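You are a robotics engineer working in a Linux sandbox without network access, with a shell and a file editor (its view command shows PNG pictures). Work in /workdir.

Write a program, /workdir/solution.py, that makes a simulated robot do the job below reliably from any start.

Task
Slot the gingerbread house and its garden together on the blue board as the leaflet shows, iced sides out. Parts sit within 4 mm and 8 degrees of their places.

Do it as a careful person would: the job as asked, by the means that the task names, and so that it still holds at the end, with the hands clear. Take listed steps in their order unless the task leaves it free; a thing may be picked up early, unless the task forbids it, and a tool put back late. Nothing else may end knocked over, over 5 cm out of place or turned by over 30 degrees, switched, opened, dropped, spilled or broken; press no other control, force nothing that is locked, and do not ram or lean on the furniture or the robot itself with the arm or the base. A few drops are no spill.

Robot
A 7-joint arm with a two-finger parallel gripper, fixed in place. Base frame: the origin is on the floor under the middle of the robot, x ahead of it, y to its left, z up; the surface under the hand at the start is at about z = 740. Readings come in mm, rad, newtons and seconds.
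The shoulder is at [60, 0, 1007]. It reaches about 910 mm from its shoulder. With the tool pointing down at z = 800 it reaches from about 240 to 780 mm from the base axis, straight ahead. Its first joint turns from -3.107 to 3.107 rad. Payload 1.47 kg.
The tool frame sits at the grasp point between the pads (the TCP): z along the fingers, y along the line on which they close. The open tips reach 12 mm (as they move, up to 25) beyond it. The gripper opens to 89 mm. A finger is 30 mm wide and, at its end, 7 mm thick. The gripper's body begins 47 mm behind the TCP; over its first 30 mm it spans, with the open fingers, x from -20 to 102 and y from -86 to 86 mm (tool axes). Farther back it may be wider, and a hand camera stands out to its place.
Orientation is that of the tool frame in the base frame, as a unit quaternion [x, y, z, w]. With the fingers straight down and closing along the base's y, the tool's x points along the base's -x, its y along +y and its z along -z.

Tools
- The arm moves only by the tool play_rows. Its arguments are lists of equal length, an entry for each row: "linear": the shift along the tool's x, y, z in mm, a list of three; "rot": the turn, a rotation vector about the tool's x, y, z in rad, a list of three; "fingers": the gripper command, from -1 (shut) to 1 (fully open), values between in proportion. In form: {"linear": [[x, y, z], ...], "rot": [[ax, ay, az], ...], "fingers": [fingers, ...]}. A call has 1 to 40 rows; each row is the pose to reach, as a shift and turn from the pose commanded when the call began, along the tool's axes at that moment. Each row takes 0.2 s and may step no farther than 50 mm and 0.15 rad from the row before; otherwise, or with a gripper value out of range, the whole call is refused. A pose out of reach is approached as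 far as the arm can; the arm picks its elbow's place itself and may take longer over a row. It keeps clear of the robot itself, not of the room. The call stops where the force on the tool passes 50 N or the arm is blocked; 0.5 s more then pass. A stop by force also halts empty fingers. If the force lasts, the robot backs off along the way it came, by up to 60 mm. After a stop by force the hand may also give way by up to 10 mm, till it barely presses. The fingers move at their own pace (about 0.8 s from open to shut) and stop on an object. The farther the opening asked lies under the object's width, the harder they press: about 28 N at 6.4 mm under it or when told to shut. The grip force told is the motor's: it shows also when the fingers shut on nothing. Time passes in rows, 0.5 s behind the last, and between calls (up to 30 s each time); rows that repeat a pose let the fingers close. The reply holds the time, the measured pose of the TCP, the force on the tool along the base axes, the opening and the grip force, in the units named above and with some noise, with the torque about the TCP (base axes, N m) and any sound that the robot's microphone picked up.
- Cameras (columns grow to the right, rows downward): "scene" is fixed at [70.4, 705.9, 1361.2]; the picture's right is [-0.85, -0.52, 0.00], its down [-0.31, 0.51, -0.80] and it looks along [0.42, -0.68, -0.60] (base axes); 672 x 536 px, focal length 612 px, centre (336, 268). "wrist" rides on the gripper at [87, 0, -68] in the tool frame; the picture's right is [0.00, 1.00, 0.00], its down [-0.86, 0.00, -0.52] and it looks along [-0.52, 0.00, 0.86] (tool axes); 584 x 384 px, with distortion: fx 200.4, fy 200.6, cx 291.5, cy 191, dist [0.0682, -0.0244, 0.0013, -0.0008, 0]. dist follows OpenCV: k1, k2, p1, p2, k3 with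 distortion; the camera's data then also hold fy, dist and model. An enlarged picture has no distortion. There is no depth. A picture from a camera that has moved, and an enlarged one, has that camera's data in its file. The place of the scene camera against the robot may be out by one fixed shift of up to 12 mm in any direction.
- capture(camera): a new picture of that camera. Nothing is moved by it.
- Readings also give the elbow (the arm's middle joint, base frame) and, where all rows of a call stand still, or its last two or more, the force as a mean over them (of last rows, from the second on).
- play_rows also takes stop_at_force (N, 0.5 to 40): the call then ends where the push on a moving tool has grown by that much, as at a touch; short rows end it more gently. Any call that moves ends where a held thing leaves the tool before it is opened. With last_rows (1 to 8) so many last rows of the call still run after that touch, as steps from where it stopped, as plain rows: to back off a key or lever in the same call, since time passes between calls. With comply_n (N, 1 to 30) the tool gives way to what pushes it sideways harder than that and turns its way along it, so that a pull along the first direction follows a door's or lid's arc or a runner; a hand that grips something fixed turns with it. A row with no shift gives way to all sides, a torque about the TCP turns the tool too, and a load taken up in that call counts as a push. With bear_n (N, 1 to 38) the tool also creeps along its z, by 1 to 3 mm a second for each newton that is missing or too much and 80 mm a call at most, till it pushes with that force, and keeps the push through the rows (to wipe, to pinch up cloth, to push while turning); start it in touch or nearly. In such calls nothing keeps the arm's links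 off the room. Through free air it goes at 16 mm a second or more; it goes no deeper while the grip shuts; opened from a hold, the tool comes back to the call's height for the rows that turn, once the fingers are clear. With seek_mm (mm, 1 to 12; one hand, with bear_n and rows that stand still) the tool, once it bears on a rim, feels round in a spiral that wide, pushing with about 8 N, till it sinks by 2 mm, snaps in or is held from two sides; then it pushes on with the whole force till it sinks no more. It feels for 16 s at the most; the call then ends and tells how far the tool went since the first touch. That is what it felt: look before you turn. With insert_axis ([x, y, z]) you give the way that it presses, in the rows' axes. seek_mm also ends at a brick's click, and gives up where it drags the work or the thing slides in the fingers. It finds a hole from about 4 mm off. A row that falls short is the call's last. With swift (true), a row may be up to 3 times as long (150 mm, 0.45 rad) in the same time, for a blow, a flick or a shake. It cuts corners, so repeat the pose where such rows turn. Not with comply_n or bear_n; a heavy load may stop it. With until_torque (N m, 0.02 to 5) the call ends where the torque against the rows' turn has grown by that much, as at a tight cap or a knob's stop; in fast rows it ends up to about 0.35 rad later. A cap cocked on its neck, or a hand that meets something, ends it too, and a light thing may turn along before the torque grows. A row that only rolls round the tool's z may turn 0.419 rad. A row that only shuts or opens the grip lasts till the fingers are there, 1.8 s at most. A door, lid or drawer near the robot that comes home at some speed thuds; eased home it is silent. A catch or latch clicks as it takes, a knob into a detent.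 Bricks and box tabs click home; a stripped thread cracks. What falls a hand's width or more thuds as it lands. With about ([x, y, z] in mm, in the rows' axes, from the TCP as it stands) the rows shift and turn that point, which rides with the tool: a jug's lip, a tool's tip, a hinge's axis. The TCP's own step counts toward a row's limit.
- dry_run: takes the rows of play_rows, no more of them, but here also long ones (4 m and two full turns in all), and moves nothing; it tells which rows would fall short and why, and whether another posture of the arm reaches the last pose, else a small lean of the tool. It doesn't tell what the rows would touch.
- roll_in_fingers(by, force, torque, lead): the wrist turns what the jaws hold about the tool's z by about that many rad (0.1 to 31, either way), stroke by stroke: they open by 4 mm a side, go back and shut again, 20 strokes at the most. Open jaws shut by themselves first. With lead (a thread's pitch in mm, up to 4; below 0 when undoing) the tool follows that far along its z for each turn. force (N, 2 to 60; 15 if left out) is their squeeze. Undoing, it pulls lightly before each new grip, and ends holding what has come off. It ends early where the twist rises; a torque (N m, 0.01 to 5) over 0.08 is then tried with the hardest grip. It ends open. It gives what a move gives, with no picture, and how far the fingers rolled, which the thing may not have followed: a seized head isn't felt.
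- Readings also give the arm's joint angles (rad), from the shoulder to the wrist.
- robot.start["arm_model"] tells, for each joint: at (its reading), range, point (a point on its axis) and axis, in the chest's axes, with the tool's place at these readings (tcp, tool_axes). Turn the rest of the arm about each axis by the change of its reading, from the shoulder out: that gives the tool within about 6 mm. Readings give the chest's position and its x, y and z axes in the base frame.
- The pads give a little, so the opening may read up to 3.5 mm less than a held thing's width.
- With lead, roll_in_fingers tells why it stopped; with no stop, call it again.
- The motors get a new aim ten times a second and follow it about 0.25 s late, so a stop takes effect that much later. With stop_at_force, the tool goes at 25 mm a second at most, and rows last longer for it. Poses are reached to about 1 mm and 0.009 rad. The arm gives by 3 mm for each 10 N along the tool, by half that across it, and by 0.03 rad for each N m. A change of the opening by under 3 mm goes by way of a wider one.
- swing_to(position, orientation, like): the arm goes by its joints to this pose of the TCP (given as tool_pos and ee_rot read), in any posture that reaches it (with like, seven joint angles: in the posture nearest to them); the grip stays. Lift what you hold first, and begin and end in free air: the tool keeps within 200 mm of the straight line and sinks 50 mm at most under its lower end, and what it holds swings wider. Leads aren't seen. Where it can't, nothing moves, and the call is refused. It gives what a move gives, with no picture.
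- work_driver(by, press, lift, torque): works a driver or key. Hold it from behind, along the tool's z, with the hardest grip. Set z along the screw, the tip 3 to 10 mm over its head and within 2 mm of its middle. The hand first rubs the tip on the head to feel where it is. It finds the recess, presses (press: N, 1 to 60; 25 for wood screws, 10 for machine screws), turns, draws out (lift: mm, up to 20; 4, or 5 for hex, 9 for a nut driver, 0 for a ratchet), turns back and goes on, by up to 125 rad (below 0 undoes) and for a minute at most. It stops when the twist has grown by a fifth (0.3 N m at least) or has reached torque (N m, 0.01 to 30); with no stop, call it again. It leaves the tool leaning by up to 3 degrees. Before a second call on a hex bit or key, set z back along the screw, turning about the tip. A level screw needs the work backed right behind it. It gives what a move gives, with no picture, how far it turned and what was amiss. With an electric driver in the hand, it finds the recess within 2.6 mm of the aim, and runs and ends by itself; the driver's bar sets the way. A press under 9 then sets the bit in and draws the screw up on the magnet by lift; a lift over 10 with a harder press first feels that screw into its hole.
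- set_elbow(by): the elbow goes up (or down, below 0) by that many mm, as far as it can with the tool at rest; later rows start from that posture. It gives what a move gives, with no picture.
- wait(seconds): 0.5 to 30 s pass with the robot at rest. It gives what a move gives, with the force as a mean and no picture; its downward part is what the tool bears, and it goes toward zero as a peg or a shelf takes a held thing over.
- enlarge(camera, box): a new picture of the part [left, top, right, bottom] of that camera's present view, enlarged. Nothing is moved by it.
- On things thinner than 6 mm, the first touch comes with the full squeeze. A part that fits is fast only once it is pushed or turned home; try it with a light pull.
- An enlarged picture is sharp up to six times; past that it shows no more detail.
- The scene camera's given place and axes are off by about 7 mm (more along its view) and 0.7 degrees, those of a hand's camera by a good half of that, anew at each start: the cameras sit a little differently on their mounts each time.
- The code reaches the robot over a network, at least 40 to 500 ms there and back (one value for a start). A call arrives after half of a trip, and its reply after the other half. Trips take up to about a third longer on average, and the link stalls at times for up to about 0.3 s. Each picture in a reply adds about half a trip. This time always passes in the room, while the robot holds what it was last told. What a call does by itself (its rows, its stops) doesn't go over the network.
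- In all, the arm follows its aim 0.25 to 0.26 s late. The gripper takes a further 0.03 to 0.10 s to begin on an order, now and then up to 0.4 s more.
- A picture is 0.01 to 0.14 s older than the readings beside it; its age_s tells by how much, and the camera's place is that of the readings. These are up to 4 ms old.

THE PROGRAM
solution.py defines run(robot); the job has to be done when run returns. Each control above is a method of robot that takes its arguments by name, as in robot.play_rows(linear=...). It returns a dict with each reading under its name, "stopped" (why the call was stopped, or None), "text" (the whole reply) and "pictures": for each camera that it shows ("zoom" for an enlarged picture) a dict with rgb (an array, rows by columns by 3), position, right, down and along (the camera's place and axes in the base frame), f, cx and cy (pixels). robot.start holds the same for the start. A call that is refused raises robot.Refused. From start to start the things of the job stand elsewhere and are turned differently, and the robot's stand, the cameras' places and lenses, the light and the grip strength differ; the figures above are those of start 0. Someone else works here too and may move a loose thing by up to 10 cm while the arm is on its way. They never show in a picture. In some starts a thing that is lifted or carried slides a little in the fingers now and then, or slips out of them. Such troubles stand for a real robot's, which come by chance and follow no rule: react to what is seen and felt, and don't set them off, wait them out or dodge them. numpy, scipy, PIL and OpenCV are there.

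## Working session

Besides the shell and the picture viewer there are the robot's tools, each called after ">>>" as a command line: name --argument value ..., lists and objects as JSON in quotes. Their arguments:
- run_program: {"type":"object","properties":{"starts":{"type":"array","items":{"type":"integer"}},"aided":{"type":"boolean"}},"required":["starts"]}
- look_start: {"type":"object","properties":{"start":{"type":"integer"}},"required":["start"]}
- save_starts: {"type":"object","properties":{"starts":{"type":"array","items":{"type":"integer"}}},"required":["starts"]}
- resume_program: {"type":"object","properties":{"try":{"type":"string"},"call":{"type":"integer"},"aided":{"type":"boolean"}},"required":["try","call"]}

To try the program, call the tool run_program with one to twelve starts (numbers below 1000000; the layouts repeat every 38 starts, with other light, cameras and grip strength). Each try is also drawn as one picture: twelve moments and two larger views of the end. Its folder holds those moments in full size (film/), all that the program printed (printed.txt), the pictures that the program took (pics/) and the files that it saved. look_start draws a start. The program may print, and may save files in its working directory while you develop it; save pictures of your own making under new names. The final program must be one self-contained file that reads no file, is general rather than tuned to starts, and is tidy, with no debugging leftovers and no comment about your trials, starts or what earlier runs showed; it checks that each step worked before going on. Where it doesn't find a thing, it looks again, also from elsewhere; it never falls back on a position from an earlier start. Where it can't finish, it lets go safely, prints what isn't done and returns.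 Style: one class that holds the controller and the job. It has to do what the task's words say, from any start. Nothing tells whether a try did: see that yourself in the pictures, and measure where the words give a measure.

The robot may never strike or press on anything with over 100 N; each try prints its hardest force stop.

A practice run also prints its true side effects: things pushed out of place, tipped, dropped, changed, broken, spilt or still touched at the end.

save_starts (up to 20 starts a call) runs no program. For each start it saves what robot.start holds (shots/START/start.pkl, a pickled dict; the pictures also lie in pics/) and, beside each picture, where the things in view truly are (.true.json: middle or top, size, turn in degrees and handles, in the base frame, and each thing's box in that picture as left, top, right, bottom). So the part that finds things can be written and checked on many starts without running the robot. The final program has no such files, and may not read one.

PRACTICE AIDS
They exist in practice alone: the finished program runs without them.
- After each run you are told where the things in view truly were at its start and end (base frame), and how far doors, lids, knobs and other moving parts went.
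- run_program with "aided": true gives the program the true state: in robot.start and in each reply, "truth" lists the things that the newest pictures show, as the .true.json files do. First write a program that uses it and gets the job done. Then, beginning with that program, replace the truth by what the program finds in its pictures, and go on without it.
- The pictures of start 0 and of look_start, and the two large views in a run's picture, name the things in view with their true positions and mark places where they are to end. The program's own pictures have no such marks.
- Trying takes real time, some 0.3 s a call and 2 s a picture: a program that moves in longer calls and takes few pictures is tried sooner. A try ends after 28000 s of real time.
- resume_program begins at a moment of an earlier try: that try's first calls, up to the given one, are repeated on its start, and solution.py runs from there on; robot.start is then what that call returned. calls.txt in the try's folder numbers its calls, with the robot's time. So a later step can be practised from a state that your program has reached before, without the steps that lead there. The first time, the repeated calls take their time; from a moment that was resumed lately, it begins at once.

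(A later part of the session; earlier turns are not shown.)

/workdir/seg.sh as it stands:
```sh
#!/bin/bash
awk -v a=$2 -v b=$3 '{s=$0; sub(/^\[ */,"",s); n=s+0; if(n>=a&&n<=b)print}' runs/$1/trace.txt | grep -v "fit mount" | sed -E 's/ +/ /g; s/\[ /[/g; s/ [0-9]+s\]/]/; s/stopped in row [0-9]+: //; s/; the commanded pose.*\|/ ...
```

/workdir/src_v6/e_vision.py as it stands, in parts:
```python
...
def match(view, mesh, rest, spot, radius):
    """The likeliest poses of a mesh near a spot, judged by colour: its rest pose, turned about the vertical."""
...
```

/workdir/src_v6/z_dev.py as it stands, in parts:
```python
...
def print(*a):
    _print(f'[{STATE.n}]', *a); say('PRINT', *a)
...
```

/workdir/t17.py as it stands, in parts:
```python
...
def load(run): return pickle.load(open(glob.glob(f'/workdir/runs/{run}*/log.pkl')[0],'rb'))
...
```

```bash
cd /workdir && grep -l "didn't get to where" runs/*/printed.txt; cat > t38.py <<'E'
# swings that ended off their aim, and forces read in free moves
from t17 import *
import os
n=0
for f in sorted(glob.glob('runs/0[23]*/log.pkl')):
    try: L=pickle.load(open(f,'rb'))
    except Exception as e: continue
    C=L['calls']
    for k,c in enumerate(C):
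        if c['name']=='swing_to':
            n+=1
            r=c['reply']; d=np.linalg.norm(np.array(r['tool_pos'])-c['kw']['position'])
            F=np.linalg.norm(r['ft_force'])
            if d>4 or F>5:
                nx=C[k+1] if k+1<len(C) else None
                print(f.split('/')[1],c['n'],'miss %.0f F %.0f'%(d,F),r['stopped'],'like',np.round(c['kw']['like'],2).tolist(),'got',r['joint angles'],'| next',nx and nx['name'],nx and 'tool_pos' in nx['reply'] and np.linalg.norm(np.array(nx['reply']['tool_pos'])-c['kw']['position']).round())
print(n)
E
python t38.py | cut -c1-260 | tail -50
```

```text
runs/028_start12/printed.txt
runs/039_start95/printed.txt
020_start1 184 miss 84 F 4 the held thing left the tool; the commanded pose is now the measured one like [0.43, 0.32, -0.07, 1.63, -0.33, 1.41, -0.97] got [0.503, 0.375, -0.061, 1.548, -0.176, 1.396, -0.78] | next None None
028_start12 346 miss 41 F 43 None like [-1.1, 0.84, 0.04, 0.89, 0.27, 1.4, 0.01] got [-1.004, 0.801, -0.005, 0.956, 0.257, 1.361, -0.072] | next swing_to 51.0
028_start12 368 miss 42 F 43 None like [-1.11, 0.82, 0.03, 0.93, 0.28, 1.39, -0.0] got [-1.03, 0.78, 0.026, 0.997, 0.239, 1.344, -0.075] | next play_rows 39.0
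028_start12 391 miss 41 F 44 None like [-1.1, 0.84, 0.04, 0.89, 0.27, 1.4, 0.01] got [-1.011, 0.801, 0.005, 0.958, 0.251, 1.361, -0.075] | next play_rows 36.0
028_start12 414 miss 42 F 44 None like [-1.1, 0.84, 0.04, 0.89, 0.27, 1.4, 0.01] got [-1.0, 0.803, -0.016, 0.956, 0.269, 1.367, -0.073] | next play_rows 40.0
028_start12 437 miss 42 F 45 None like [-1.11, 0.81, 0.03, 0.93, 0.28, 1.39, -0.0] got [-1.035, 0.784, 0.035, 0.991, 0.236, 1.349, -0.07] | next play_rows 38.0
032_start30 884 miss 8 F 3 None like [-0.53, 0.96, -0.13, 0.91, -0.15, 0.64, -0.21] got [-0.539, 0.951, -0.113, 0.911, -0.182, 0.634, -0.202] | next wait 1.0
032_start30 927 miss 6 F 2 None like [-0.53, 0.96, -0.14, 0.92, -0.15, 0.63, -0.21] got [-0.538, 0.955, -0.119, 0.906, -0.171, 0.641, -0.206] | next wait 0.0
032_start30 970 miss 5 F 1 None like [-0.53, 0.95, -0.14, 0.92, -0.15, 0.63, -0.21] got [-0.531, 0.951, -0.127, 0.918, -0.168, 0.63, -0.199] | next wait 1.0
032_start30 1011 miss 5 F 1 None like [-0.55, 0.88, -0.15, 0.85, -0.16, 0.57, -0.12] got [-0.55, 0.883, -0.157, 0.857, -0.166, 0.564, -0.112] | next swing_to 20.0
032_start30 1013 miss 6 F 2 None like [-0.52, 0.95, -0.14, 0.94, -0.16, 0.62, -0.21] got [-0.529, 0.939, -0.127, 0.942, -0.178, 0.611, -0.192] | next wait 0.0
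032_start30 1056 miss 6 F 3 None like [-0.52, 0.95, -0.14, 0.93, -0.16, 0.62, -0.21] got [-0.536, 0.948, -0.12, 0.925, -0.176, 0.621, -0.201] | next wait 1.0
032_start30 1097 miss 6 F 1 None like [-0.55, 0.88, -0.15, 0.86, -0.16, 0.56, -0.12] got [-0.553, 0.881, -0.154, 0.862, -0.159, 0.56, -0.119] | next swing_to 21.0
032_start30 1099 miss 5 F 2 None like [-0.52, 0.94, -0.14, 0.95, -0.16, 0.62, -0.21] got [-0.527, 0.934, -0.133, 0.956, -0.18, 0.6, -0.194] | next wait 3.0
032_start30 1140 miss 7 F 1 None like [-0.56, 0.88, -0.14, 0.85, -0.17, 0.57, -0.12] got [-0.562, 0.881, -0.138, 0.859, -0.175, 0.56, -0.113] | next swing_to 21.0
032_start30 1142 miss 6 F 2 None like [-0.53, 0.95, -0.14, 0.94, -0.16, 0.62, -0.21] got [-0.538, 0.937, -0.113, 0.942, -0.19, 0.613, -0.195] | next wait 0.0
032_start30 1182 miss 5 F 0 None like [-0.56, 0.92, -0.16, 0.84, -0.15, 0.56, -0.11] got [-0.557, 0.923, -0.159, 0.848, -0.155, 0.55, -0.11] | next swing_to 25.0
032_start30 1185 miss 4 F 2 None like [-0.52, 0.95, -0.14, 0.94, -0.15, 0.62, -0.21] got [-0.529, 0.939, -0.129, 0.944, -0.173, 0.613, -0.202] | next wait 1.0
032_start30 1271 miss 8 F 2 None like [-0.52, 0.95, -0.14, 0.94, -0.15, 0.62, -0.21] got [-0.525, 0.937, -0.133, 0.944, -0.173, 0.607, -0.197] | next wait 1.0
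032_start30 1357 miss 8 F 3 None like [-0.53, 0.96, -0.14, 0.91, -0.15, 0.64, -0.22] got [-0.534, 0.958, -0.131, 0.899, -0.159, 0.642, -0.213] | next wait 0.0
032_start30 1400 miss 7 F 2 None like [-0.53, 0.97, -0.15, 0.9, -0.13, 0.64, -0.23] got [-0.531, 0.965, -0.14, 0.89, -0.148, 0.648, -0.22] | next wait 0.0
032_start30 1443 miss 5 F 1 None like [-0.53, 0.96, -0.14, 0.92, -0.15, 0.63, -0.22] got [-0.534, 0.951, -0.127, 0.923, -0.168, 0.618, -0.206] | next wait 1.0
032_start30 1484 miss 6 F 2 None like [-0.56, 0.89, -0.15, 0.84, -0.16, 0.57, -0.13] got [-0.562, 0.887, -0.148, 0.852, -0.161, 0.562, -0.124] | next swing_to 20.0
032_start30 1486 miss 6 F 2 None like [-0.53, 0.95, -0.14, 0.94, -0.16, 0.62, -0.21] got [-0.539, 0.941, -0.12, 0.941, -0.175, 0.611, -0.206] | next wait 1.0
032_start34 236 miss 20 F 1 the held thing left the tool; the commanded pose is now the measured one like [0.01, -0.28, 0.04, 2.46, -0.06, 0.56, 0.15] got [-0.04, -0.253, 0.049, 2.419, -0.079, 0.613, 0.194] | next play_rows 21.0
032_start37 1128 miss 7 F 2 None like [-0.7, 0.83, -0.03, 0.95, -0.04, 0.5, -0.04] got [-0.719, 0.829, -0.009, 0.967, -0.072, 0.492, -0.021] | next swing_to 18.0
032_start37 1251 miss 6 F 1 None like [-0.85, 0.83, 0.15, 0.96, -0.01, 0.48, -0.73] got [-0.857, 0.829, 0.162, 0.97, -0.023, 0.469, -0.726] | next swing_to 24.0
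032_start37 1351 miss 7 F 1 None like [-0.91, 0.8, 0.21, 1.22, 0.01, 0.46, -0.95] got [-0.906, 0.792, 0.204, 1.215, 0.014, 0.459, -0.949] | next wait 1.0
032_start37 1397 miss 7 F 2 None like [-0.91, 0.8, 0.2, 1.22, 0.01, 0.46, -0.95] got [-0.906, 0.792, 0.201, 1.218, 0.014, 0.454, -0.946] | next wait 0.0
032_start37 1443 miss 4 F 2 None like [-0.91, 0.8, 0.2, 1.22, 0.01, 0.46, -0.95] got [-0.906, 0.798, 0.206, 1.213, 0.003, 0.457, -0.939] | next wait 0.0
032_start37 1489 miss 6 F 1 None like [-0.91, 0.8, 0.2, 1.21, 0.01, 0.46, -0.95] got [-0.925, 0.799, 0.23, 1.213, -0.028, 0.461, -0.922] | next wait 0.0
034_start78 366 miss 63 F 1 the held thing left the tool; the commanded pose is now the measured one like [-0.03, 0.11, 0.0, 1.79, -0.0, 1.24, 1.81] got [-0.101, 0.202, -0.038, 1.66, 0.007, 1.279, 0.929] | next play_rows 65.0
034_start85 283 miss 71 F 4 the held thing left the tool; the commanded pose is now the measured one like [-0.27, -0.93, -0.06, 2.72, 0.1, 1.39, -0.18] got [-0.159, -0.66, 0.005, 2.505, 0.155, 1.379, 0.131] | next play_rows 72.0
034_start87 63 miss 11 F 1 the held thing left the tool; the commanded pose is now the measured one like [0.03, -0.26, 0.0, 2.23, 0.0, 1.17, 1.97] got [0.042, -0.234, 0.009, 2.203, 0.002, 1.166, 1.805] | next play_rows 11.0
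034_start87 159 miss 99 F 3 the held thing left the tool; the commanded pose is now the measured one like [0.27, -0.46, -0.25, 2.36, -0.12, 1.23, -2.69] got [0.302, -0.182, -0.204, 2.032, -0.035, 1.272, -2.302] | next play_rows 101.0
035_start81 342 miss 15 F 1 the held thing left the tool; the commanded pose is now the measured one like [-0.54, -0.86, 0.18, 2.8, 0.58, 0.97, 2.72] got [-0.511, -0.782, 0.161, 2.728, 0.557, 1.012, 2.651] | next play_rows 15.0
035_start81 386 miss 18 F 1 the held thing left the tool; the commanded pose is now the measured one like [-0.14, -0.77, 0.01, 2.72, -0.02, 0.96, -0.59] got [-0.18, -0.78, -0.01, 2.681, 0.038, 1.075, -0.323] | next play_rows 18.0
035_start81 531 miss 137 F 2 the held thing left the tool; the commanded pose is now the measured one like [-0.72, 0.52, -0.06, 1.41, -0.09, 1.03, -2.61] got [-0.436, 0.496, -0.159, 1.415, -0.017, 1.218, -1.442] | next play_rows 138.0
038_start81 120 miss 168 F 2 the held thing left the tool; the commanded pose is now the measured one like [-0.32, -0.27, 0.13, 2.2, 0.04, 1.2, 2.71] got [0.257, 0.014, -0.105, 1.885, 0.019, 1.241, 0.305] | next play_rows 170.0
039_start95 208 miss 32 F 21 None like [1.14, -0.01, -0.48, 2.58, 0.19, -0.1, -1.42] got [0.728, -0.026, -0.002, 2.574, 0.218, -0.098, -1.41] | next play_rows 67.0
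9763
```

```bash
cd /workdir && ./seg.sh 039_start95 452 560 | cut -c1-150 | head -150
```

```text
[455] slide -0.4 truth-fit [0.9 -0.7 0.1]
[455] fit board moved [0.18 -0.24 -0.06] [0.01 -0. -0.02] sup 0.98/0.97 at [506. -27. 752.]
[455] fit tall tree moved [-0.05 0.24 -0.58] [0.06 0.08 0.55] sup 0.92/0.96 truth-fit [0.7 -0.7 0.7]
[455] fit short tree moved [-0.07 0.19 -0. ] [0.01 0.03 -0.23] sup 0.93/0.93 truth-fit [1. -0.1 0.5]
[455] misfit True [0.9 0.58]
[455] do_step 10
[455] inspect lollipop
[455] examine lollipop
[461] fit lollipop moved [0.36 -0.97 0.94] [-1.16 -0.72 0.66] sup 0.88/0.90 truth-fit [0.6 0.2 -0.1]
[461] plan_move lollipop
[461] plan 4.9 to board w 22.8 open 33 back 0.0 at [-20. -0. 7.] lean 48 43
[461] pick lollipop
[466] fit lollipop moved [-0.03 0.17 -0.09] [-0.22 0. 1.45] sup 0.70/0.35 truth-fit [0.5 0.2 -0.1]
[466] !! pick RuntimeError("the lollipop isn't where it was")
[466] !! do_step RuntimeError("the lollipop isn't where it was")
[466] PRINT Part 11: the lollipop isn't where it was
[467] track_down lollipop
[467] examine lollipop
[475] fit lollipop moved [0.13 0.18 -0.1 ] [0.58 -0.04 -0.06] sup 0.90/0.94 truth-fit [0.4 0.2 -0.6]
[475] do_step 10
[475] inspect lollipop
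[475] examine lollipop
[481] fit lollipop moved [-0.01 -0.39 0.06] [-0.58 0.09 -0.52] sup 0.75/0.76 truth-fit [0.4 0.2 0.1]
[481] plan_move lollipop
[481] plan 5.0 to board w 22.8 open 33 back 0.0 at [-20. 0. 7.] lean 48 43
[481] pick lollipop
[486] fit lollipop moved [-0.01 0.29 -0.12] [-0.41 -0.04 -0.74] sup 0.71/0.61 truth-fit [0.3 0.2 -0. ]
[487] follow {'stop_at_force': 5} True err [-0.44 -0.32 -0.61] F [0.5, 0.4, -0.3] w 32.7 0.1
[488] follow {} True err [-0.54 -0.22 -0.61] F [-0.6, 0.1, 0.4] w 22.8 28.3
[489] slot_in 
[492] line_up board
[495] slide 0.9 truth-fit [-1.1 0.6 -0.2]
[495] fit board moved [-0.16 0.51 0.11] [-0. 0. -0.02] sup 0.99/0.99 at [506. -27. 752.]
[495] fit lollipop moved [0.92 -0.04 0. ] [0.21 -0.22 -0.11] sup 0.88/0.88 truth-fit [-1.9 1.2 -0.2]
[496] line_up board
[499] slide 0.0 truth-fit [-1.3 1.7 -0.2]
[499] fit board moved [-0.13 0.03 0.28] [-0.02 -0.02 0.1 ] sup 0.97/0.97 at [506. -27. 752.]
[499] fit lollipop moved [0.29 -0.06 -0.01] [0.01 0.19 -0.1 ] sup 0.91/0.91 truth-fit [-1.5 1.9 -0.2]
[500] play_rows STOPPED: touch | [536.9, 70.4, 832.2] [-0.3, 0.2, 0.9] 22.8
[500] follow {'stop_at_force': 4} False err [-0.35 -0.55 17.37] F [-0.3, 0.2, 0.9] w 22.8 28.6
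[500] line_up board
[503] slide -0.1 truth-fit [-2. 2.2 0.3]
[503] fit board moved [-0.01 -0.12 0.18] [-0.01 -0.01 -0.01] sup 0.98/0.98 at [506. -27. 753.]
[503] fit lollipop moved [0.45 0. -0.04] [-0.04 0.03 0.01] sup 0.93/0.93 truth-fit [-2.3 2.5 0.3]
[504] line_up board
[507] slide 0.0 truth-fit [-2.5 3.2 -0.3]
[507] fit board moved [-0.18 -0.02 0.1 ] [-0.01 -0.01 -0.06] sup 0.98/0.98 at [506. -27. 753.]
[507] fit lollipop moved [0.18 0.04 -0.01] [0.03 0.19 0.05] sup 0.93/0.93 truth-fit [-2.6 3.2 -0.3]
[508] play_rows STOPPED: touch | [538.2, 71.1, 832.1] [0.3, 0.1, 0.3] 22.8
[508] follow {'stop_at_force': 4} False err [1.22 -0.65 16.98] F [0.3, 0.1, 0.3] w 22.8 28.0
[508] line_up board
[511] slide -0.0 truth-fit [-2. 3.2 0.4]
[511] fit board moved [0.03 -0.19 -0.07] [-0. 0. 0.04] sup 0.98/0.98 at [506. -27. 753.]
[511] fit lollipop moved [0.19 -0.04 -0.01] [0. 0.08 -0.07] sup 0.94/0.94 truth-fit [-2.1 3.4 0.4]
[512] line_up board
[515] slide 0.1 truth-fit [-2.6 2.8 0.4]
[515] fit board moved [-0.03 0.17 -0. ] [-0.01 -0.01 -0.03] sup 0.98/0.98 at [506. -27. 753.]
[515] fit lollipop moved [0.09 0.05 0.01] [0.02 0.16 0.07] sup 0.93/0.93 truth-fit [-2.7 2.8 0.4]
[516] play_rows STOPPED: touch | [538.2, 74.4, 832.0] [0.0, 0.0, 1.0] 22.8
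[516] follow {'stop_at_force': 4} False err [-0.05 0.68 16.95] F [0.0, 0.0, 1.0] w 22.8 28.2
[516] line_up board
[519] slide 0.0 truth-fit [-2.7 3.1 0.4]
[519] fit board moved [0.13 -0.13 -0.04] [-0. 0. -0.] sup 0.96/0.96 at [506. -27. 753.]
[519] fit lollipop moved [0.15 -0.02 -0.01] [0.01 0.07 -0.04] sup 0.94/0.94 truth-fit [-2.8 3.2 0.4]
[520] line_up board
[523] slide -0.0 truth-fit [-2.2 3.8 0.5]
[523] fit board moved [0.08 0.12 0.06] [-0.01 -0. 0.02] sup 0.97/0.97 at [506. -27. 753.]
[523] fit lollipop moved [0.2 0.02 -0.01] [-0.49 0.07 0.14] sup 0.87/0.87 truth-fit [-2.2 4. 0.5]
[524] play_rows STOPPED: touch | [535.0, 71.3, 832.0] [-0.1, 0.0, 0.1] 22.8
[524] follow {'stop_at_force': 4} False err [0.25 0.19 16.9 ] F [-0.1, 0.0, 0.1] w 22.8 28.0
[524] line_up board
[527] slide -0.0 truth-fit [-3.2 4. 0.1]
[527] fit board moved [-0.15 0.23 0.14] [-0.01 -0. -0. ] sup 0.96/0.96 at [506. -27. 753.]
[527] fit lollipop moved [0.24 0.01 -0.01] [0.09 0.06 0. ] sup 0.95/0.95 truth-fit [-3.4 4.1 0.1]
[528] line_up board
[531] slide 0.0 truth-fit [-3.1 4.2 -0.2]
[531] fit board moved [0.09 -0.43 -0.07] [-0. -0.01 -0.03] sup 0.98/0.98 at [506. -27. 753.]
[531] fit lollipop moved [0.03 -0.02 -0.02] [0.04 0.19 -0.04] sup 0.95/0.95 truth-fit [-3.1 4.2 -0.1]
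[532] play_rows STOPPED: touch | [536.4, 72.1, 831.9] [-1.0, -0.5, 1.3] 22.8
[532] follow {'stop_at_force': 4} False err [-1.1 0.61 16.73] F [-1.0, -0.5, 1.3] w 22.8 27.8
[532] line_up board
[535] slide -0.2 truth-fit [-2.8 4.5 0.3]
[535] fit board moved [0.15 0.11 -0.08] [-0. 0. -0.03] sup 0.98/0.98 at [506. -27. 753.]
[535] fit lollipop moved [0.11 -0.01 0.01] [0.11 0.12 -0.05] sup 0.97/0.97 truth-fit [-2.8 4.5 0.3]
[536] line_up board
[539] slide 0.0 truth-fit [-2.8 3.9 -0.5]
[539] fit board moved [-0.21 0.28 0.1 ] [-0.01 -0.01 -0.01] sup 0.98/0.98 at [506. -27. 753.]
[539] fit lollipop moved [0.14 0.01 -0.05] [-0.1 0.24 0.03] sup 0.90/0.90 truth-fit [-2.8 3.9 -0.5]
[540] play_rows STOPPED: touch | [534.6, 74.8, 831.3] [-0.2, 0.8, 1.0] 22.8
[540] follow {'stop_at_force': 4} False err [0.42 0.35 16.27] F [-0.2, 0.8, 1.0] w 22.8 27.7
[540] line_up board
[543] slide 0.0 truth-fit [-3.8 3.7 0.3]
[543] fit board moved [-0.12 -0.28 -0.12] [0. 0.01 0.02] sup 0.97/0.97 at [506. -27. 753.]
[543] fit lollipop moved [0.14 -0.02 -0.01] [0.1 0.01 -0.05] sup 0.97/0.97 truth-fit [-3.9 3.8 0.3]
[544] !! slot_in RuntimeError("the lollipop wouldn't go in")
[544] !! do_step RuntimeError("the lollipop wouldn't go in")
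[544] PRINT Part 11: the lollipop wouldn't go in
[544] put_back 
[545] lay_down 
[550] follow {'stop_at_force': 3} True err [-0.33 0.54 -0.25] F [-0.2, -0.1, 0.0] w 22.8 27.9
[550] let_go 
[552] track_down lollipop
[552] examine lollipop
[560] fit lollipop moved [0.1 -0.48 1.16] [-0.04 0.49 -1.66] sup 0.81/0.82 truth-fit [0.6 -0.7 -0.1]
[560] do_step 10
[560] inspect lollipop
[560] examine lollipop
```

```bash
cd /workdir && cat fitview.py | head -50; cat src/e_vision.py
```

```text
# usage: fitview.py run n [n...]  draws the fitted outlines on the views of the fits at calls n
import sys; from devlib import *
def load(run): return pickle.load(open(glob.glob(f'/workdir/runs/{run}*/log.pkl')[0],'rb'))
def view_of(L,n,mount):
    d=L['views'][n]; pic=dict(d['picture']); pic['rgb']=cv2.imdecode(pic['rgb'],1)
    v=make_view(pic,mount,Mesh(*d['hand'])); v.rgb=pic['rgb']; v.n=n; v.truth=d['truth']; v.tool=d['tool']; v.width=d['width']; return v
if __name__=='__main__':
    L=load(sys.argv[1]); ims=[]; labs=[]; s=float(sys.argv[2])
    for a in sys.argv[3:]:
        n=int(a.rstrip('r')); F=[f for f in L['fits'] if n in f['views']][:1+(n<25)]
        if a.endswith('r') or not F:
            v=view_of(L,n,SimpleNamespace(pose=np.eye(4))); ims.append(cv2.resize(v.rgb[:,:,::-1],None,fx=s,fy=s,interpolation=cv2.INTER_CUBIC)); labs.append(a); continue
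        f=F[-1]; v=view_of(L,n,SimpleNamespace(pose=f['mounts'][f['views'].index(n)] if 'mounts' in f else f['mount']))
        ims.append(draw(v,[make_thing(k,p) for k,_,p in f['free'] if k!='mount'],s,[make_thing(k,p) for k,p in f['others']])); labs.append(a)
    mont(ims,min(len(ims),2 if s>1.1 else 3),'v/a.jpg',1,labs)


# ---------------------------------------------------------------- pictures

# For each colour: log(red / green), log(blue / green) and log(brightness), all taken against the table.
PALETTE = np.array([(0, 0, 0), (-0.33, 0.19, 0), (0, 0, 0.3), (0.14, -0.25, -0.1), (0.42, -0.45, -0.5),
                    (-0.44, -0.42, -0.5), (0.75, 0.08, -0.5), (0, 0, -1.2)], np.float32)
CHANNEL_WEIGHTS = np.array([1, 1, 0.35], np.float32)


def make_thing(kind, place, mesh=None, base=None):
    """Something on the table; base is the rack or board that it stands in."""
    return SimpleNamespace(kind=kind, pose=place, mesh=mesh or MESHES[kind], base=base, lost=False, handled=False,
                           failed_grips=[], support=0.0, latest=0.0, merit=0.0)


def without(things, gone):
    return [thing for thing in things if all(thing is not other for other in gone)]


@contextmanager
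def supposing(thing, place):
    """Lets a thing stand elsewhere for a while."""
    actual, thing.pose = thing.pose, place
    try:
        yield
    finally:
        thing.pose = actual


def extent(thing, margin):
    """The corners of a box round a thing."""
    return apply(thing.pose, box_corners(bounds(thing.mesh)[None] + [[-margin], [margin]]))


def world_mesh(things):
    return [moved(thing.mesh, thing.pose) for thing in things]


def camera_pose(picture):
    axes = np.array([picture["right"], picture["down"], picture["along"]]).T
    return pose(picture["position"], Rotation.from_matrix(axes).as_matrix())


def make_view(picture, mount, hand):
    """A picture with its camera. The mount's pose corrects the camera's given place; the hand is a mesh."""
    logs = np.log(picture["rgb"].astype(np.float32) + 10)
    image = np.dstack([logs[..., 0] - logs[..., 1], logs[..., 2] - logs[..., 1], logs.mean(axis=2)])
    lit = image[image[..., 2] > np.percentile(image[..., 2], 90) - 1][::7]
    for spread in (0.16, 0.08):
        grey = lit[np.linalg.norm(lit[:, :2], axis=1) < spread]
        cast_off = np.median(grey, axis=0) if len(grey) > 50 else 0
        image, lit = image - cast_off, lit - cast_off
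    return SimpleNamespace(image=image, given=camera_pose(picture), mount=mount, hand=hand, focal=picture["f"],
                           centre=np.array([picture["cx"], picture["cy"]]) - 0.5, size=np.array(image.shape[1::-1]))


def camera(view):
    return view.given @ view.mount.pose


def project(view, points):
    """Pixels and depths of points."""
    local = apply(inverse(camera(view)), points)
    return view.centre + view.focal * local[..., :2] / np.maximum(local[..., 2:], 1.0), local[..., 2]


def rays_through(view, pixels):
    """The camera's place, and rays of unit depth."""
    place = camera(view)
    return place[:3, 3], np.c_[(pixels - view.centre) / view.focal, np.ones(len(pixels))] @ place[:3, :3].T


def on_level(view, pixels, z):
    origin, rays = rays_through(view, np.atleast_2d(pixels))
    return origin + rays * (z - origin[2]) / np.minimum(rays[:, 2:], -1e-6)


def in_picture(view, pixels, margin=0):
    return ((pixels >= margin) & (pixels <= view.size - 1 - margin)).all(axis=-1)


def colour_map(view):
    """The nearest colour of the palette for each pixel; white counts as table."""
    smooth = cv2.GaussianBlur(view.image, (0, 0), 0.8)
    strengths = np.array([1, 0.8, 1, 0.9, 0.9, 0.8, 0.6], np.float32)[:, None]
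    labels = np.linalg.norm(smooth[..., None, :2] - PALETTE[:BLACK, :2] * strengths, axis=-1).argmin(axis=-1)
    return np.where((labels == TABLE) & (smooth[..., 2] < -0.8), BLACK, labels)


def shadow_map(view, meshes):
    """The pixels inside the convex outlines of meshes."""
    mask = np.zeros(view.image.shape[:2], np.uint8)
    for mesh in meshes:
        pixels, depth = project(view, mesh.edges.reshape(-1, 3))
        if (depth > 10).sum() > 2:
            cv2.fillConvexPoly(mask, cv2.convexHull(pixels[depth > 10].round().astype(np.int32)), 1)
    return cv2.dilate(mask, np.ones((5, 5), np.uint8)) > 0


def blobs(view, colours, known, z):
    """Patches of some colours outside the known meshes, as (spot, area in square mm) on the level z."""
    mask = np.isin(colour_map(view), colours) & ~shadow_map(view, known)
    mask = cv2.morphologyEx(mask.astype(np.uint8), cv2.MORPH_CLOSE, np.ones((5, 5), np.uint8))
    _, _, stats, middles = cv2.connectedComponentsWithStats(mask)
    spots = on_level(view, middles[1:], z)
    return list(zip(spots, stats[1:, cv2.CC_STAT_AREA] * (project(view, spots)[1] / view.focal) ** 2))


def pixel_grid(view, mesh, count):
    """About so many pixels, spread evenly over the box round a mesh, and their spacing."""
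    corners = project(view, mesh.edges.reshape(-1, 3))[0]
    low, high = corners.min(axis=0), corners.max(axis=0)
    step = max(1.0, np.sqrt(np.prod(high - low) / count))
    return np.mgrid[low[0]:high[0]:step, low[1]:high[1]:step].reshape(2, -1).T, step


def match(view, mesh, rest, spot, radius):
    """The likeliest poses of a mesh near a spot, judged by colour: its rest pose, turned about the vertical."""
    gains = np.full((8, 8), -1.0, np.float32)       # by expected and by seen colour
    gains[np.arange(8), np.arange(8)] = gains[WHITE, TABLE] = 1
    gains[BISCUIT, [WOOD, RED, TABLE]], gains[WOOD, BISCUIT], gains[:, BLACK] = (0.3, 0.3, -0.6), -0.2, 0
    labels = np.pad(colour_map(view), 1, constant_values=BLACK)
    middle, depth = project(view, spot)
    offsets = np.mgrid[-1:1:21j, -1:1:21j].reshape(2, -1).T * radius * view.focal / depth
    scores, poses = [], []
    for yaw in range(0, 360, 8):
        guess = moved(mesh, shift(*spot) @ turn("z", yaw) @ rest)
        pixels, step = pixel_grid(view, guess, 900)
        colours = cast(guess, *rays_through(view, pixels))[1]
        pixels, colours = pixels[colours != TABLE], colours[colours != TABLE]
        columns, rows = np.clip(pixels + offsets[:, None] + 1.5, 0, view.size + 1).astype(int).transpose(2, 0, 1)
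        score = gains[colours, labels[rows, columns]].sum(axis=1) * step ** 2
        scores.append(score.max())
        poses.append(shift(*on_level(view, middle + offsets[score.argmax()], spot[2])[0]) @ turn("z", yaw) @ rest)
    scores = np.array(scores)
    peaks = np.all([scores >= np.roll(scores, k) for k in range(-3, 4)], axis=0) & (scores > 0.6 * scores.max())
    return [poses[k] for k in np.argsort(-scores) if peaks[k]][:4]


# ---------------------------------------------------------------- fitting solids to the edges in pictures

def outline(view, mesh, scene):
    """Points on the edges of a mesh that show in a view of the scene, with the colours that meet there."""
    origin = camera(view)[:3, 3]
    facing = ((mesh.edges[:, :1] - origin) * mesh.flanks).sum(axis=2) < 0
    sharp = (mesh.flanks[:, 0] * mesh.flanks[:, 1]).sum(axis=1) < 0.6
    edges = mesh.edges[(facing[:, 0] != facing[:, 1]) | (facing.all(axis=1) & sharp)]
    ends, depth = project(view, edges)
    lengths = np.linalg.norm(ends[:, 1] - ends[:, 0], axis=1) * (depth > 15).all(axis=1)
    spacing = np.clip(np.minimum(lengths, 400).sum() / 700, 4, 20)
    counts = np.minimum(np.diff(np.r_[0, np.floor(np.cumsum(lengths) / spacing)]), 150).astype(int)
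    edge = np.repeat(np.arange(len(edges)), counts)
    along = (np.arange(len(edge)) - np.repeat(np.cumsum(counts) - counts, counts) + 0.5) / counts[edge]
    points = edges[edge, 0] + along[:, None] * (edges[edge, 1] - edges[edge, 0])
    pixels, depth = project(view, points)
    inside = in_picture(view, pixels, 4)
    points, pixels, depth = points[inside], pixels[inside], depth[inside]
    normals = unit(ends[edge[inside], 1] - ends[edge[inside], 0])[:, ::-1] * (-1, 1)
    hits = cast(scene, *rays_through(view, np.concatenate([pixels + k * normals for k in (0, -1.5, 1.5)])))
    (reach, _, _), (_, before, after), (_, face, next_face) = (np.split(field, 3) for field in hits)
    shows = ((reach > depth - 0.7) & (before != BLACK) & (after != BLACK)
             & ((before != after) | ((face * next_face).sum(axis=1) < 0.6)))
    return SimpleNamespace(points=points[shows], pixels=pixels[shows], depth=depth[shows], normals=normals[shows],
                           change=unit((PALETTE[after] - PALETTE[before]) * CHANNEL_WEIGHTS)[shows])


def seek_edges(view, line, reach):
    """For each point of an outline: the offset (pixels) of the best fitting edge within reach, and its strength."""
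    steps = np.arange(-reach - 3, reach + 4)
    profiles = 0
    for aside in (-1.5, 0, 1.5):
        grid = (line.pixels + aside * line.normals[:, ::-1] * (1, -1))[:, None] + steps[:, None] * line.normals[:, None]
        profiles += cv2.remap(view.image, grid.astype(np.float32), None, cv2.INTER_LINEAR,
                              borderMode=cv2.BORDER_REPLICATE) / 3
    slopes = gaussian_filter1d(profiles, 1.0, axis=1, order=1, mode="nearest") * CHANNEL_WEIGHTS
    response = np.where(line.change.any(axis=1)[:, None], (slopes * line.change[:, None]).sum(axis=2),
                        np.abs(slopes[..., 2]))
    left, middle, right = response[:, 2:-4], response[:, 3:-3], response[:, 4:-2]
    peaks = np.where((middle >= left) & (middle >= right), middle, 0)
    best = np.arange(len(peaks)), (peaks * np.exp(-0.6 * (steps[3:-3] / reach) ** 2)).argmax(axis=1)
    bend = np.minimum(left[best] - 2 * middle[best] + right[best], -1e-9)
    return steps[3:-3][best[1]] + np.clip(0.5 * (left[best] - right[best]) / bend, -1, 1), peaks[best]


def edge_equations(view, thing, scene, free, doubt):
    """How the misses (pixels) along a thing's outline change with the poses of the free things and mounts."""
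    line = outline(view, moved(thing.mesh, thing.pose), scene)
    if len(line.points) < 4:
        return None
    reach = int(np.clip(doubt * view.focal / np.median(line.depth), 3, 60))
    offsets, strength = seek_edges(view, line, reach)
    gradient = np.c_[line.normals * view.focal, ((view.centre - line.pixels) * line.normals).sum(axis=1)]
    gradient = gradient @ camera(view)[:3, :3].T / line.depth[:, None]
    jacobian = np.zeros((len(offsets), len(free), 6))
    for k, play in enumerate(free):
        if play.body is thing or play.body is view.mount:
            frame, sign = (thing.pose @ play.axes, 1) if play.body is thing else (camera(view), -1)
            jacobian[:, k] = sign * np.c_[gradient @ frame[:3, :3],
                                          np.cross(line.points - frame[:3, 3], gradient) @ frame[:3, :3]]
    telling = line.change.any(axis=1)
    strength = np.clip(strength / 0.02, 0, 1) * (strength > 0.006)
    return SimpleNamespace(view=view, thing=thing, jacobian=jacobian.reshape(len(offsets), -1), offsets=offsets,
                           strength=strength, weights=strength * np.where(telling, 1, 0.3), telling=telling,
                           reach=reach)


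def loose(body, spread, frame=None):
    """A thing or mount that may be off by the spread (mm, degrees) along and about a frame's axes, else the base's."""
    frame = shift(*body.pose[:3, 3]) if frame is None else frame
    return SimpleNamespace(body=body, axes=inverse(body.pose) @ frame, start=frame,
                           stiffness=1 / np.r_[spread[:3], np.radians(spread[3:])] ** 2)


def fit(views, free, others, doubt):
    """Moves loose things and camera mounts until the things' outlines lie on the edges in the views.

    The other things only hide them, and doubt (mm) tells how far off an edge may lie at first. Each loose thing gets
    its support: the share of its outline that the pictures bear out, in all views and in the latest one.
    """
    things = [play.body for play in free if hasattr(play.body, "mesh")]
    fixed = world_mesh(without(others, things))
    stiffness = np.concatenate([play.stiffness for play in free])
    for doubt in [*np.geomspace(doubt, 1.0, 2 + int(np.log2(doubt) * 1.3)), 0.7]:
        meshes = fixed + world_mesh(things)
        scenes = [join(meshes + [view.hand]) for view in views]
        sets = [equations for (view, scene), thing in product(zip(views, scenes), things)
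                if (equations := edge_equations(view, thing, scene, free, doubt))]
        if not sets:
            break
        jacobian, offsets, weights = (np.concatenate([getattr(equations, name) for equations in sets])
                                      for name in ("jacobian", "offsets", "weights"))
        reaches = np.concatenate([np.full(len(equations.offsets), equations.reach) for equations in sets])
        strayed = np.concatenate([as_six(inverse(play.start) @ play.body.pose @ play.axes) for play in free])
        change = np.zeros(len(strayed))
        for k in range(8):
            scale = np.maximum(0.7, reaches / 3 * 0.8 ** k)
            trust = jacobian.T * (0.3 * weights / (scale ** 2 + (jacobian @ change - offsets) ** 2))
            change = np.linalg.solve(trust @ jacobian + np.diag(stiffness), trust @ offsets - stiffness * strayed)
        for play, step in zip(free, change.reshape(-1, 6)):
            play.body.pose = nudge(as_six(play.body.pose @ play.axes @ nudge(step) @ inverse(play.axes)))

    def support(chosen):
        hits = [((np.abs(equations.jacobian @ change - equations.offsets) < 0.5 + equations.reach / 3)
                 * equations.weights)[equations.telling] for equations in chosen]
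        return sum(hit.sum() for hit in hits) / max(sum(map(len, hits)), 15)

    for thing in things:
        own = [equations for equations in sets if equations.thing is thing]
        thing.support, thing.latest = support(own), support([each for each in own if each.view is views[-1]])
        thing.merit = sum((each.strength * np.exp(-(each.jacobian @ change - each.offsets) ** 2) - 0.3).sum()
                          for each in own)


def shift_fit(views, thing, others, offsets, doubt):
    """Moves a thing by that one of some offsets at which it best fits the views; a long way has to fit better."""
    trials = [make_thing(thing.kind, shift(*offset) @ thing.pose) for offset in offsets]
    for trial in trials:
        fit(views, [loose(trial, doubt * np.repeat((0.6, 0.4), 3))], without(others, [thing]), doubt)
    thing.pose = trials[np.argmax([trial.merit for trial in trials] - 0.4 * np.linalg.norm(offsets, axis=1))].pose
```

```bash
cd /workdir && python fitview.py 039_start95 1.3 494 495 542 543
```

```text
(no output)
```

View /workdir/v/a.jpg

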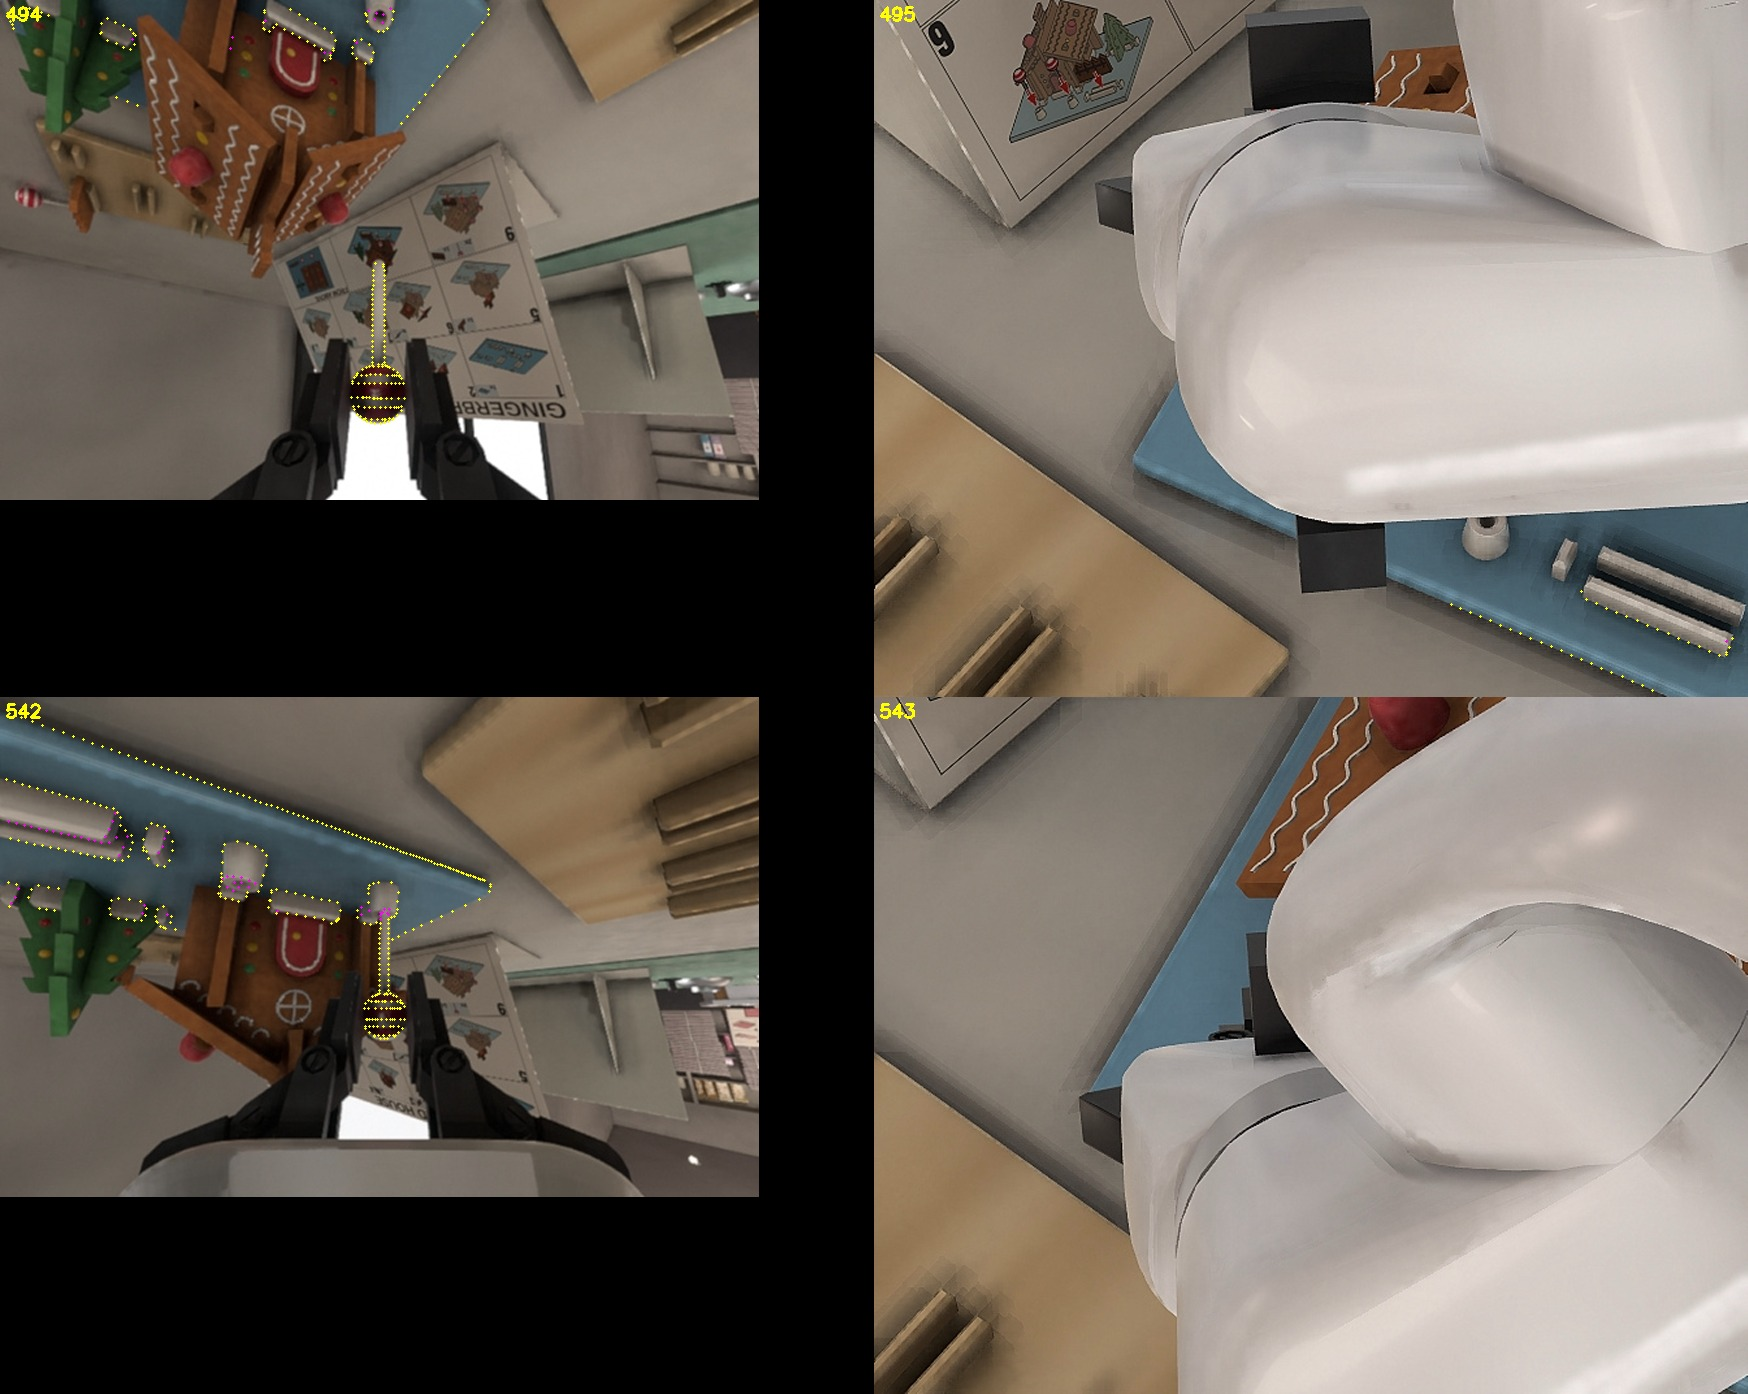

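```bash
cd /workdir && cat > t39.py <<'E'
# insertions into the board: attempts and errors of the in-hand estimate, by kind
import re,glob,sys,collections
import numpy as np
rows=collections.defaultdict(list)
for f in sorted(glob.glob('runs/03[0-9]*/trace.txt')+glob.glob('runs/04*/trace.txt')):
    lines=open(f).read().split('\n'); cur=None; kind=None
    for l in lines:
        m=re.match(r'\[ *(\d+) +\d+s\]\s*(.*)',l)
        if not m: continue
        n,s=int(m[1]),m[2]
        if s.startswith('pick '): kind=s[5:].strip()
        if s.startswith('slot_in'): cur=dict(run=f.split('/')[1],n=n,kind=kind,errs=[],tries=0,base=None,ok=False); rows[kind].append(cur)
        if cur:
            if s.startswith('line_up'): cur['base']=s[8:].strip()
            if s.startswith('fit '+kind+' moved') and 'truth-fit' in s:
                cur['errs'].append(np.array(s.split('truth-fit')[1].strip(' []').split(),float))
            if s.startswith("follow {'stop_at_force'"): cur['tries']+=1; cur.setdefault('at',[]).append(cur['errs'][-1] if cur['errs'] else None)
            if s.startswith('let_go'): cur['ok']=True; cur=None
            elif s.startswith('!! slot_in'): cur['why']=s; cur=None
for k,R in rows.items():
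    R=[r for r in R if r['base']=='board' and r['tries']]
    print(k,len(R),'tries',sorted(collections.Counter(r['tries'] for r in R).items()),'failed',sum(not r['ok'] for r in R))
    e=np.array([np.linalg.norm(r['at'][0][:2]) for r in R if r['at'][0] is not None]); print('   first err pct',np.percentile(e,(50,75,90,97,100)).round(1))
    for r in R:
        if r['tries']>1 or not r['ok']: print('     ',r['run'],r['n'],r['ok'],[a is not None and round(float(np.linalg.norm(a[:2])),1) for a in r['at']],r.get('why','')[24:70])
E
python t39.py | cut -c1-170
```

```text
wall 105 tries [(1, 103), (2, 2)] failed 0
   first err pct [0.7 0.9 1.2 1.3 1.6]
      038_start81 35 True [0.7, 1.1] 
      039_start81 35 True [1.1, 1.1] 
gable 102 tries [(1, 102)] failed 0
   first err pct [0.7 0.9 1.1 1.4 1.5]
door 53 tries [(1, 53)] failed 0
   first err pct [0.7 1.  1.4 1.6 1.8]
ridge 51 tries [(1, 51)] failed 0
   first err pct [0.8 1.  1.2 1.6 1.7]
roof 109 tries [(1, 104), (2, 1), (6, 4)] failed 4
   first err pct [0.7 0.9 1.2 1.5 2.1]
      032_start33 222 True [1.3, 0.7] 
      038_start81 325 False [1.0, 1.0, 0.6, 0.9, 1.1, 0.5] "the roof wouldn't go in")
      038_start81 415 False [0.8, 0.6, 0.7, 1.0, 0.8, 0.4] "the roof wouldn't go in")
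      038_start81 509 False [0.4, 0.7, 0.7, 0.9, 1.0, 1.0] "the roof wouldn't go in")
      038_start81 601 False [0.7, 0.6, 0.8, 0.8, 0.5, 0.4] "the roof wouldn't go in")
short tree 51 tries [(1, 51)] failed 0
   first err pct [0.7 0.9 1.2 1.6 2. ]
tall tree 50 tries [(1, 49), (2, 1)] failed 0
   first err pct [0.7 0.9 1.  1.4 2.1]
      039_start93 386 True [2.1, 2.0] 
lollipop 100 tries [(1, 97), (5, 2), (6, 1)] failed 1
   first err pct [0.8 1.2 1.9 2.6 3. ]
      033_start70 351 True [2.8, 2.3, 2.0, 0.9, 0.5] 
      038_start90 349 True [3.0, 2.9, 4.3, 4.7, 5.2] 
      039_start95 489 False [2.4, 4.1, 3.9, 4.6, 5.2, 4.8] "the lollipop wouldn't go in")
fence 46 tries [(1, 46)] failed 0
   first err pct [0.7 0.9 1.1 1.3 1.3]
```

```bash
cd /workdir && cat devlib.py | head -30; sed -n 60,90p src/z_dev.py; cat src/trace.txt | head -70; cat t30.py
```

```text
import glob, pickle, time, sys
exec(''.join(open(f).read() for f in sorted(glob.glob('/workdir/src/[a-f]_*.py'))))
from mont import mont
np.set_printoptions(precision=2, suppress=True, linewidth=200)
CAM = pose([86.6, 0, -68.4], np.array([[0, 1, 0], [-0.8553, 0, -0.518], [-0.518, 0, 0.8553]]).T)
def load_views(run, mount):
    out = {}; log = pickle.load(open(f'/workdir/runs/{run}/log.pkl', 'rb'))
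    for d in log:
        if 'zoom' in d['pictures']:
            v = make_view(d['pictures']['zoom'], mount, moved(hand_mesh(d['width'] or 89), pose(d['p'], d['R']))); v.rgb = d['pictures']['zoom']['rgb']; v.truth = d.get('truth'); out[d['tag']] = v
    return out
def draw(v, things, s=2, others=()):
    im = cv2.resize(v.rgb[:, :, ::-1], None, fx=s, fy=s, interpolation=cv2.INTER_CUBIC)
    scene = join(world_mesh(list(things) + list(others)) + [v.hand])
    for t in things:
        l = outline(v, moved(t.mesh, t.pose), scene)
        for p, c in zip(l.pixels, l.change):
            cv2.circle(im, tuple(((p + .5) * s - .5).round().astype(int)), 1, (0, 255, 255) if c.any() else (255, 0, 255), -1)
    return im
def show(T): return f'{T[:3,3]} yaw {heading(T):.2f} tilt {np.degrees(np.arccos(min(1,T[2,2]))):.1f}'
import sys
def traced(name, after=None):
    f = getattr(HouseBuilder, name)
    @functools.wraps(f)
    def g(self, *a, **k):
        label = ' '.join(str(getattr(x, 'kind', x)) for x in a if hasattr(x, 'kind') or isinstance(x, (int, str)))
        say(name, label); STATE.depth += 1
        try:
            out = f(self, *a, **k)
        except Exception as e:
            say('!!', name, repr(e)); raise
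        finally:
            STATE.depth -= 1
        if after: after(self, out, *a)
        return out
    setattr(HouseBuilder, name, g)
exec(open('/workdir/src/trace.txt').read())
def run(robot):
    global TRACE
    t0 = time.process_time(); TRACE = open('trace.txt', 'w')
    try:
        builder = HouseBuilder.__new__(HouseBuilder); STATE.builder = builder
        builder.__init__(Spy(robot))
        builder.build()
    except Exception:
        traceback.print_exc(file=sys.stdout)
    say('cpu', time.process_time() - t0)
    pickle.dump(LOG, open('log.pkl', 'wb'))
for name in ('get_bearings', 'calibrate', 'calibrate_tripod', 'do_step', 'inspect', 'examine', 'examine_base', 'track_down', 'pick', 'lay_down', 'slot_in', 'line_up', 'let_go', 'put_back', 'review'): traced(name)
traced('locate', lambda s, out, views, t: say('  found', out and (t.pose[:3, 3], round(bearing_of(t.pose[:, 0]), 1))))
traced('plan_move', lambda s, p, *a: say('  plan', describe(p)))
traced('search', lambda s, out, views, t: say('  found', out, t.pose[:3, 3], 'normal', (t.pose @ plate_frame(t.kind))[:3, 1], truth_gap(t)))
traced('sits', lambda s, out, step, thing: say('  misfit', out, np.round(misfit(thing, s.board.pose @ STEPS[step][1]), 2)))
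_follow = HouseBuilder.follow
def follow(self, poses, step=30.0, **options):
    ok = _follow(self, poses, step, **options)
    if options or len(poses) == 2 and np.allclose(poses[0], poses[1]) and self.opening < 30:
        say('    follow', options, ok, 'err', (self.tool - poses[-1])[:3, 3], 'F', self.reply['ft_force'], 'w', self.reply['grip_width'], self.reply['gripper_force'])
    return ok
HouseBuilder.follow = follow
_shift_fit = shift_fit
def shift_fit(views, thing, others, offsets, doubt):
    before = thing.pose
    _shift_fit(views, thing, others, offsets, doubt)
    say('    slide %.1f' % ((thing.pose - before)[:3, 3] @ unit(offsets[1] - offsets[0])), truth_gap(thing))

def describe(p):
    return p and f"{p.cost:.1f} to {p.base.kind if p.base else p.goal[:2, 3].round()} w {p.grasp.width} open {p.grasp.opening:.0f} back {p.grasp.back[2, 3]} at {inverse(p.grasp.grip)[:3, 3].round()} lean {lean(p.pick.hover):.0f} {lean(p.put.hover):.0f}"
_icing_share = icing_share
def icing_share(view, thing, others):
    share, area = _icing_share(view, thing, others)
    say('    icing', thing.kind, '%.3f %.0f' % (share, area), 'expected', thing.pose[:3, 1] @ (camera(view) - thing.pose)[:3, 3] < 0)
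    return share, area
_fit_plate = fit_plate
def fit_plate(views, thing, spot, known, table):
    t = _fit_plate(views, thing, spot, known, table)
    LOG.setdefault('searches', []).append(dict(views=[v.n for v in views], mount=views[0].mount.pose.copy(), kind=thing.kind, spot=spot, table=table, pose=t.pose,
        known=[(k.kind, k.pose.copy()) for k in known if k.kind != 'leaflet']))
    say('    fit_plate', spot, 'sup %.2f merit %.0f' % (t.support, t.merit), truth_gap(t))
    return t
_plan_move = HouseBuilder.plan_move
def plan_move(self, thing, place):
    if True:
        LOG.setdefault('plans', []).append(dict(n=STATE.n, things=[(t.kind, t.pose.copy(), tuple(t.mesh) if t.kind == 'leaflet' else None, t is thing) for t in self.things],
            place=place, ground=list(self.ground), table=self.table, model=vars(self.model)))
    return _plan_move(self, thing, place)
HouseBuilder.plan_move = plan_move
traced('plan_shove', lambda s, p, *a: say('  plan shove', p and (p.way, p.start[:3, 3], lean(p.start))))
traced('shove')
# replay the sits checks with two doubts
from fitview import *
import re
exec(open('src/g_steps.py').read())
for run in sys.argv[1:]:
    L=load(run); lines=open(f'runs/{run}/trace.txt').read().split('\n'); out=[]
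    for i,l in enumerate(lines):
        m=re.search(r'sits (\d+) ',l)
        if not m: continue
        step=int(m.group(1)); kind=STEPS[step][0]; n=int(lines[i+1][1:].split()[0])
        F=[f for f in L['fits'] if f['n']==n and f['free'][0][0]=='board']
        if not F: continue
        f=F[0]; V=[view_of(L,k,SimpleNamespace(pose=m)) for k,m in zip(f['views'],f['mounts'])]
        board=make_thing('board',f['free'][0][1]); rest=[make_thing(k,p) for k,p in f['others']]+[make_thing(k,b) for k,b,_ in f['free'][2:] if k!='mount']+[board]
        place=board.pose@STEPS[step][1]; row=[]
        for doubt in (1,2.5):
            t=make_thing(kind,turned_like(kind,place,f['free'][1][2])); t0=time.time()
            slide_fit(V,t,rest,place[:3,2],np.arange(0,HANDLING[kind].entry+4,3),doubt)
            fit(V,[loose(t,(3,3,3,4,4,4))],rest,5); row.append('%.1f/%.2f'%(misfit(t,place)[0],t.support))
        out.append(kind[:4]+' '+' '.join(row))
    print(run,' | '.join(out),flush=True)
```

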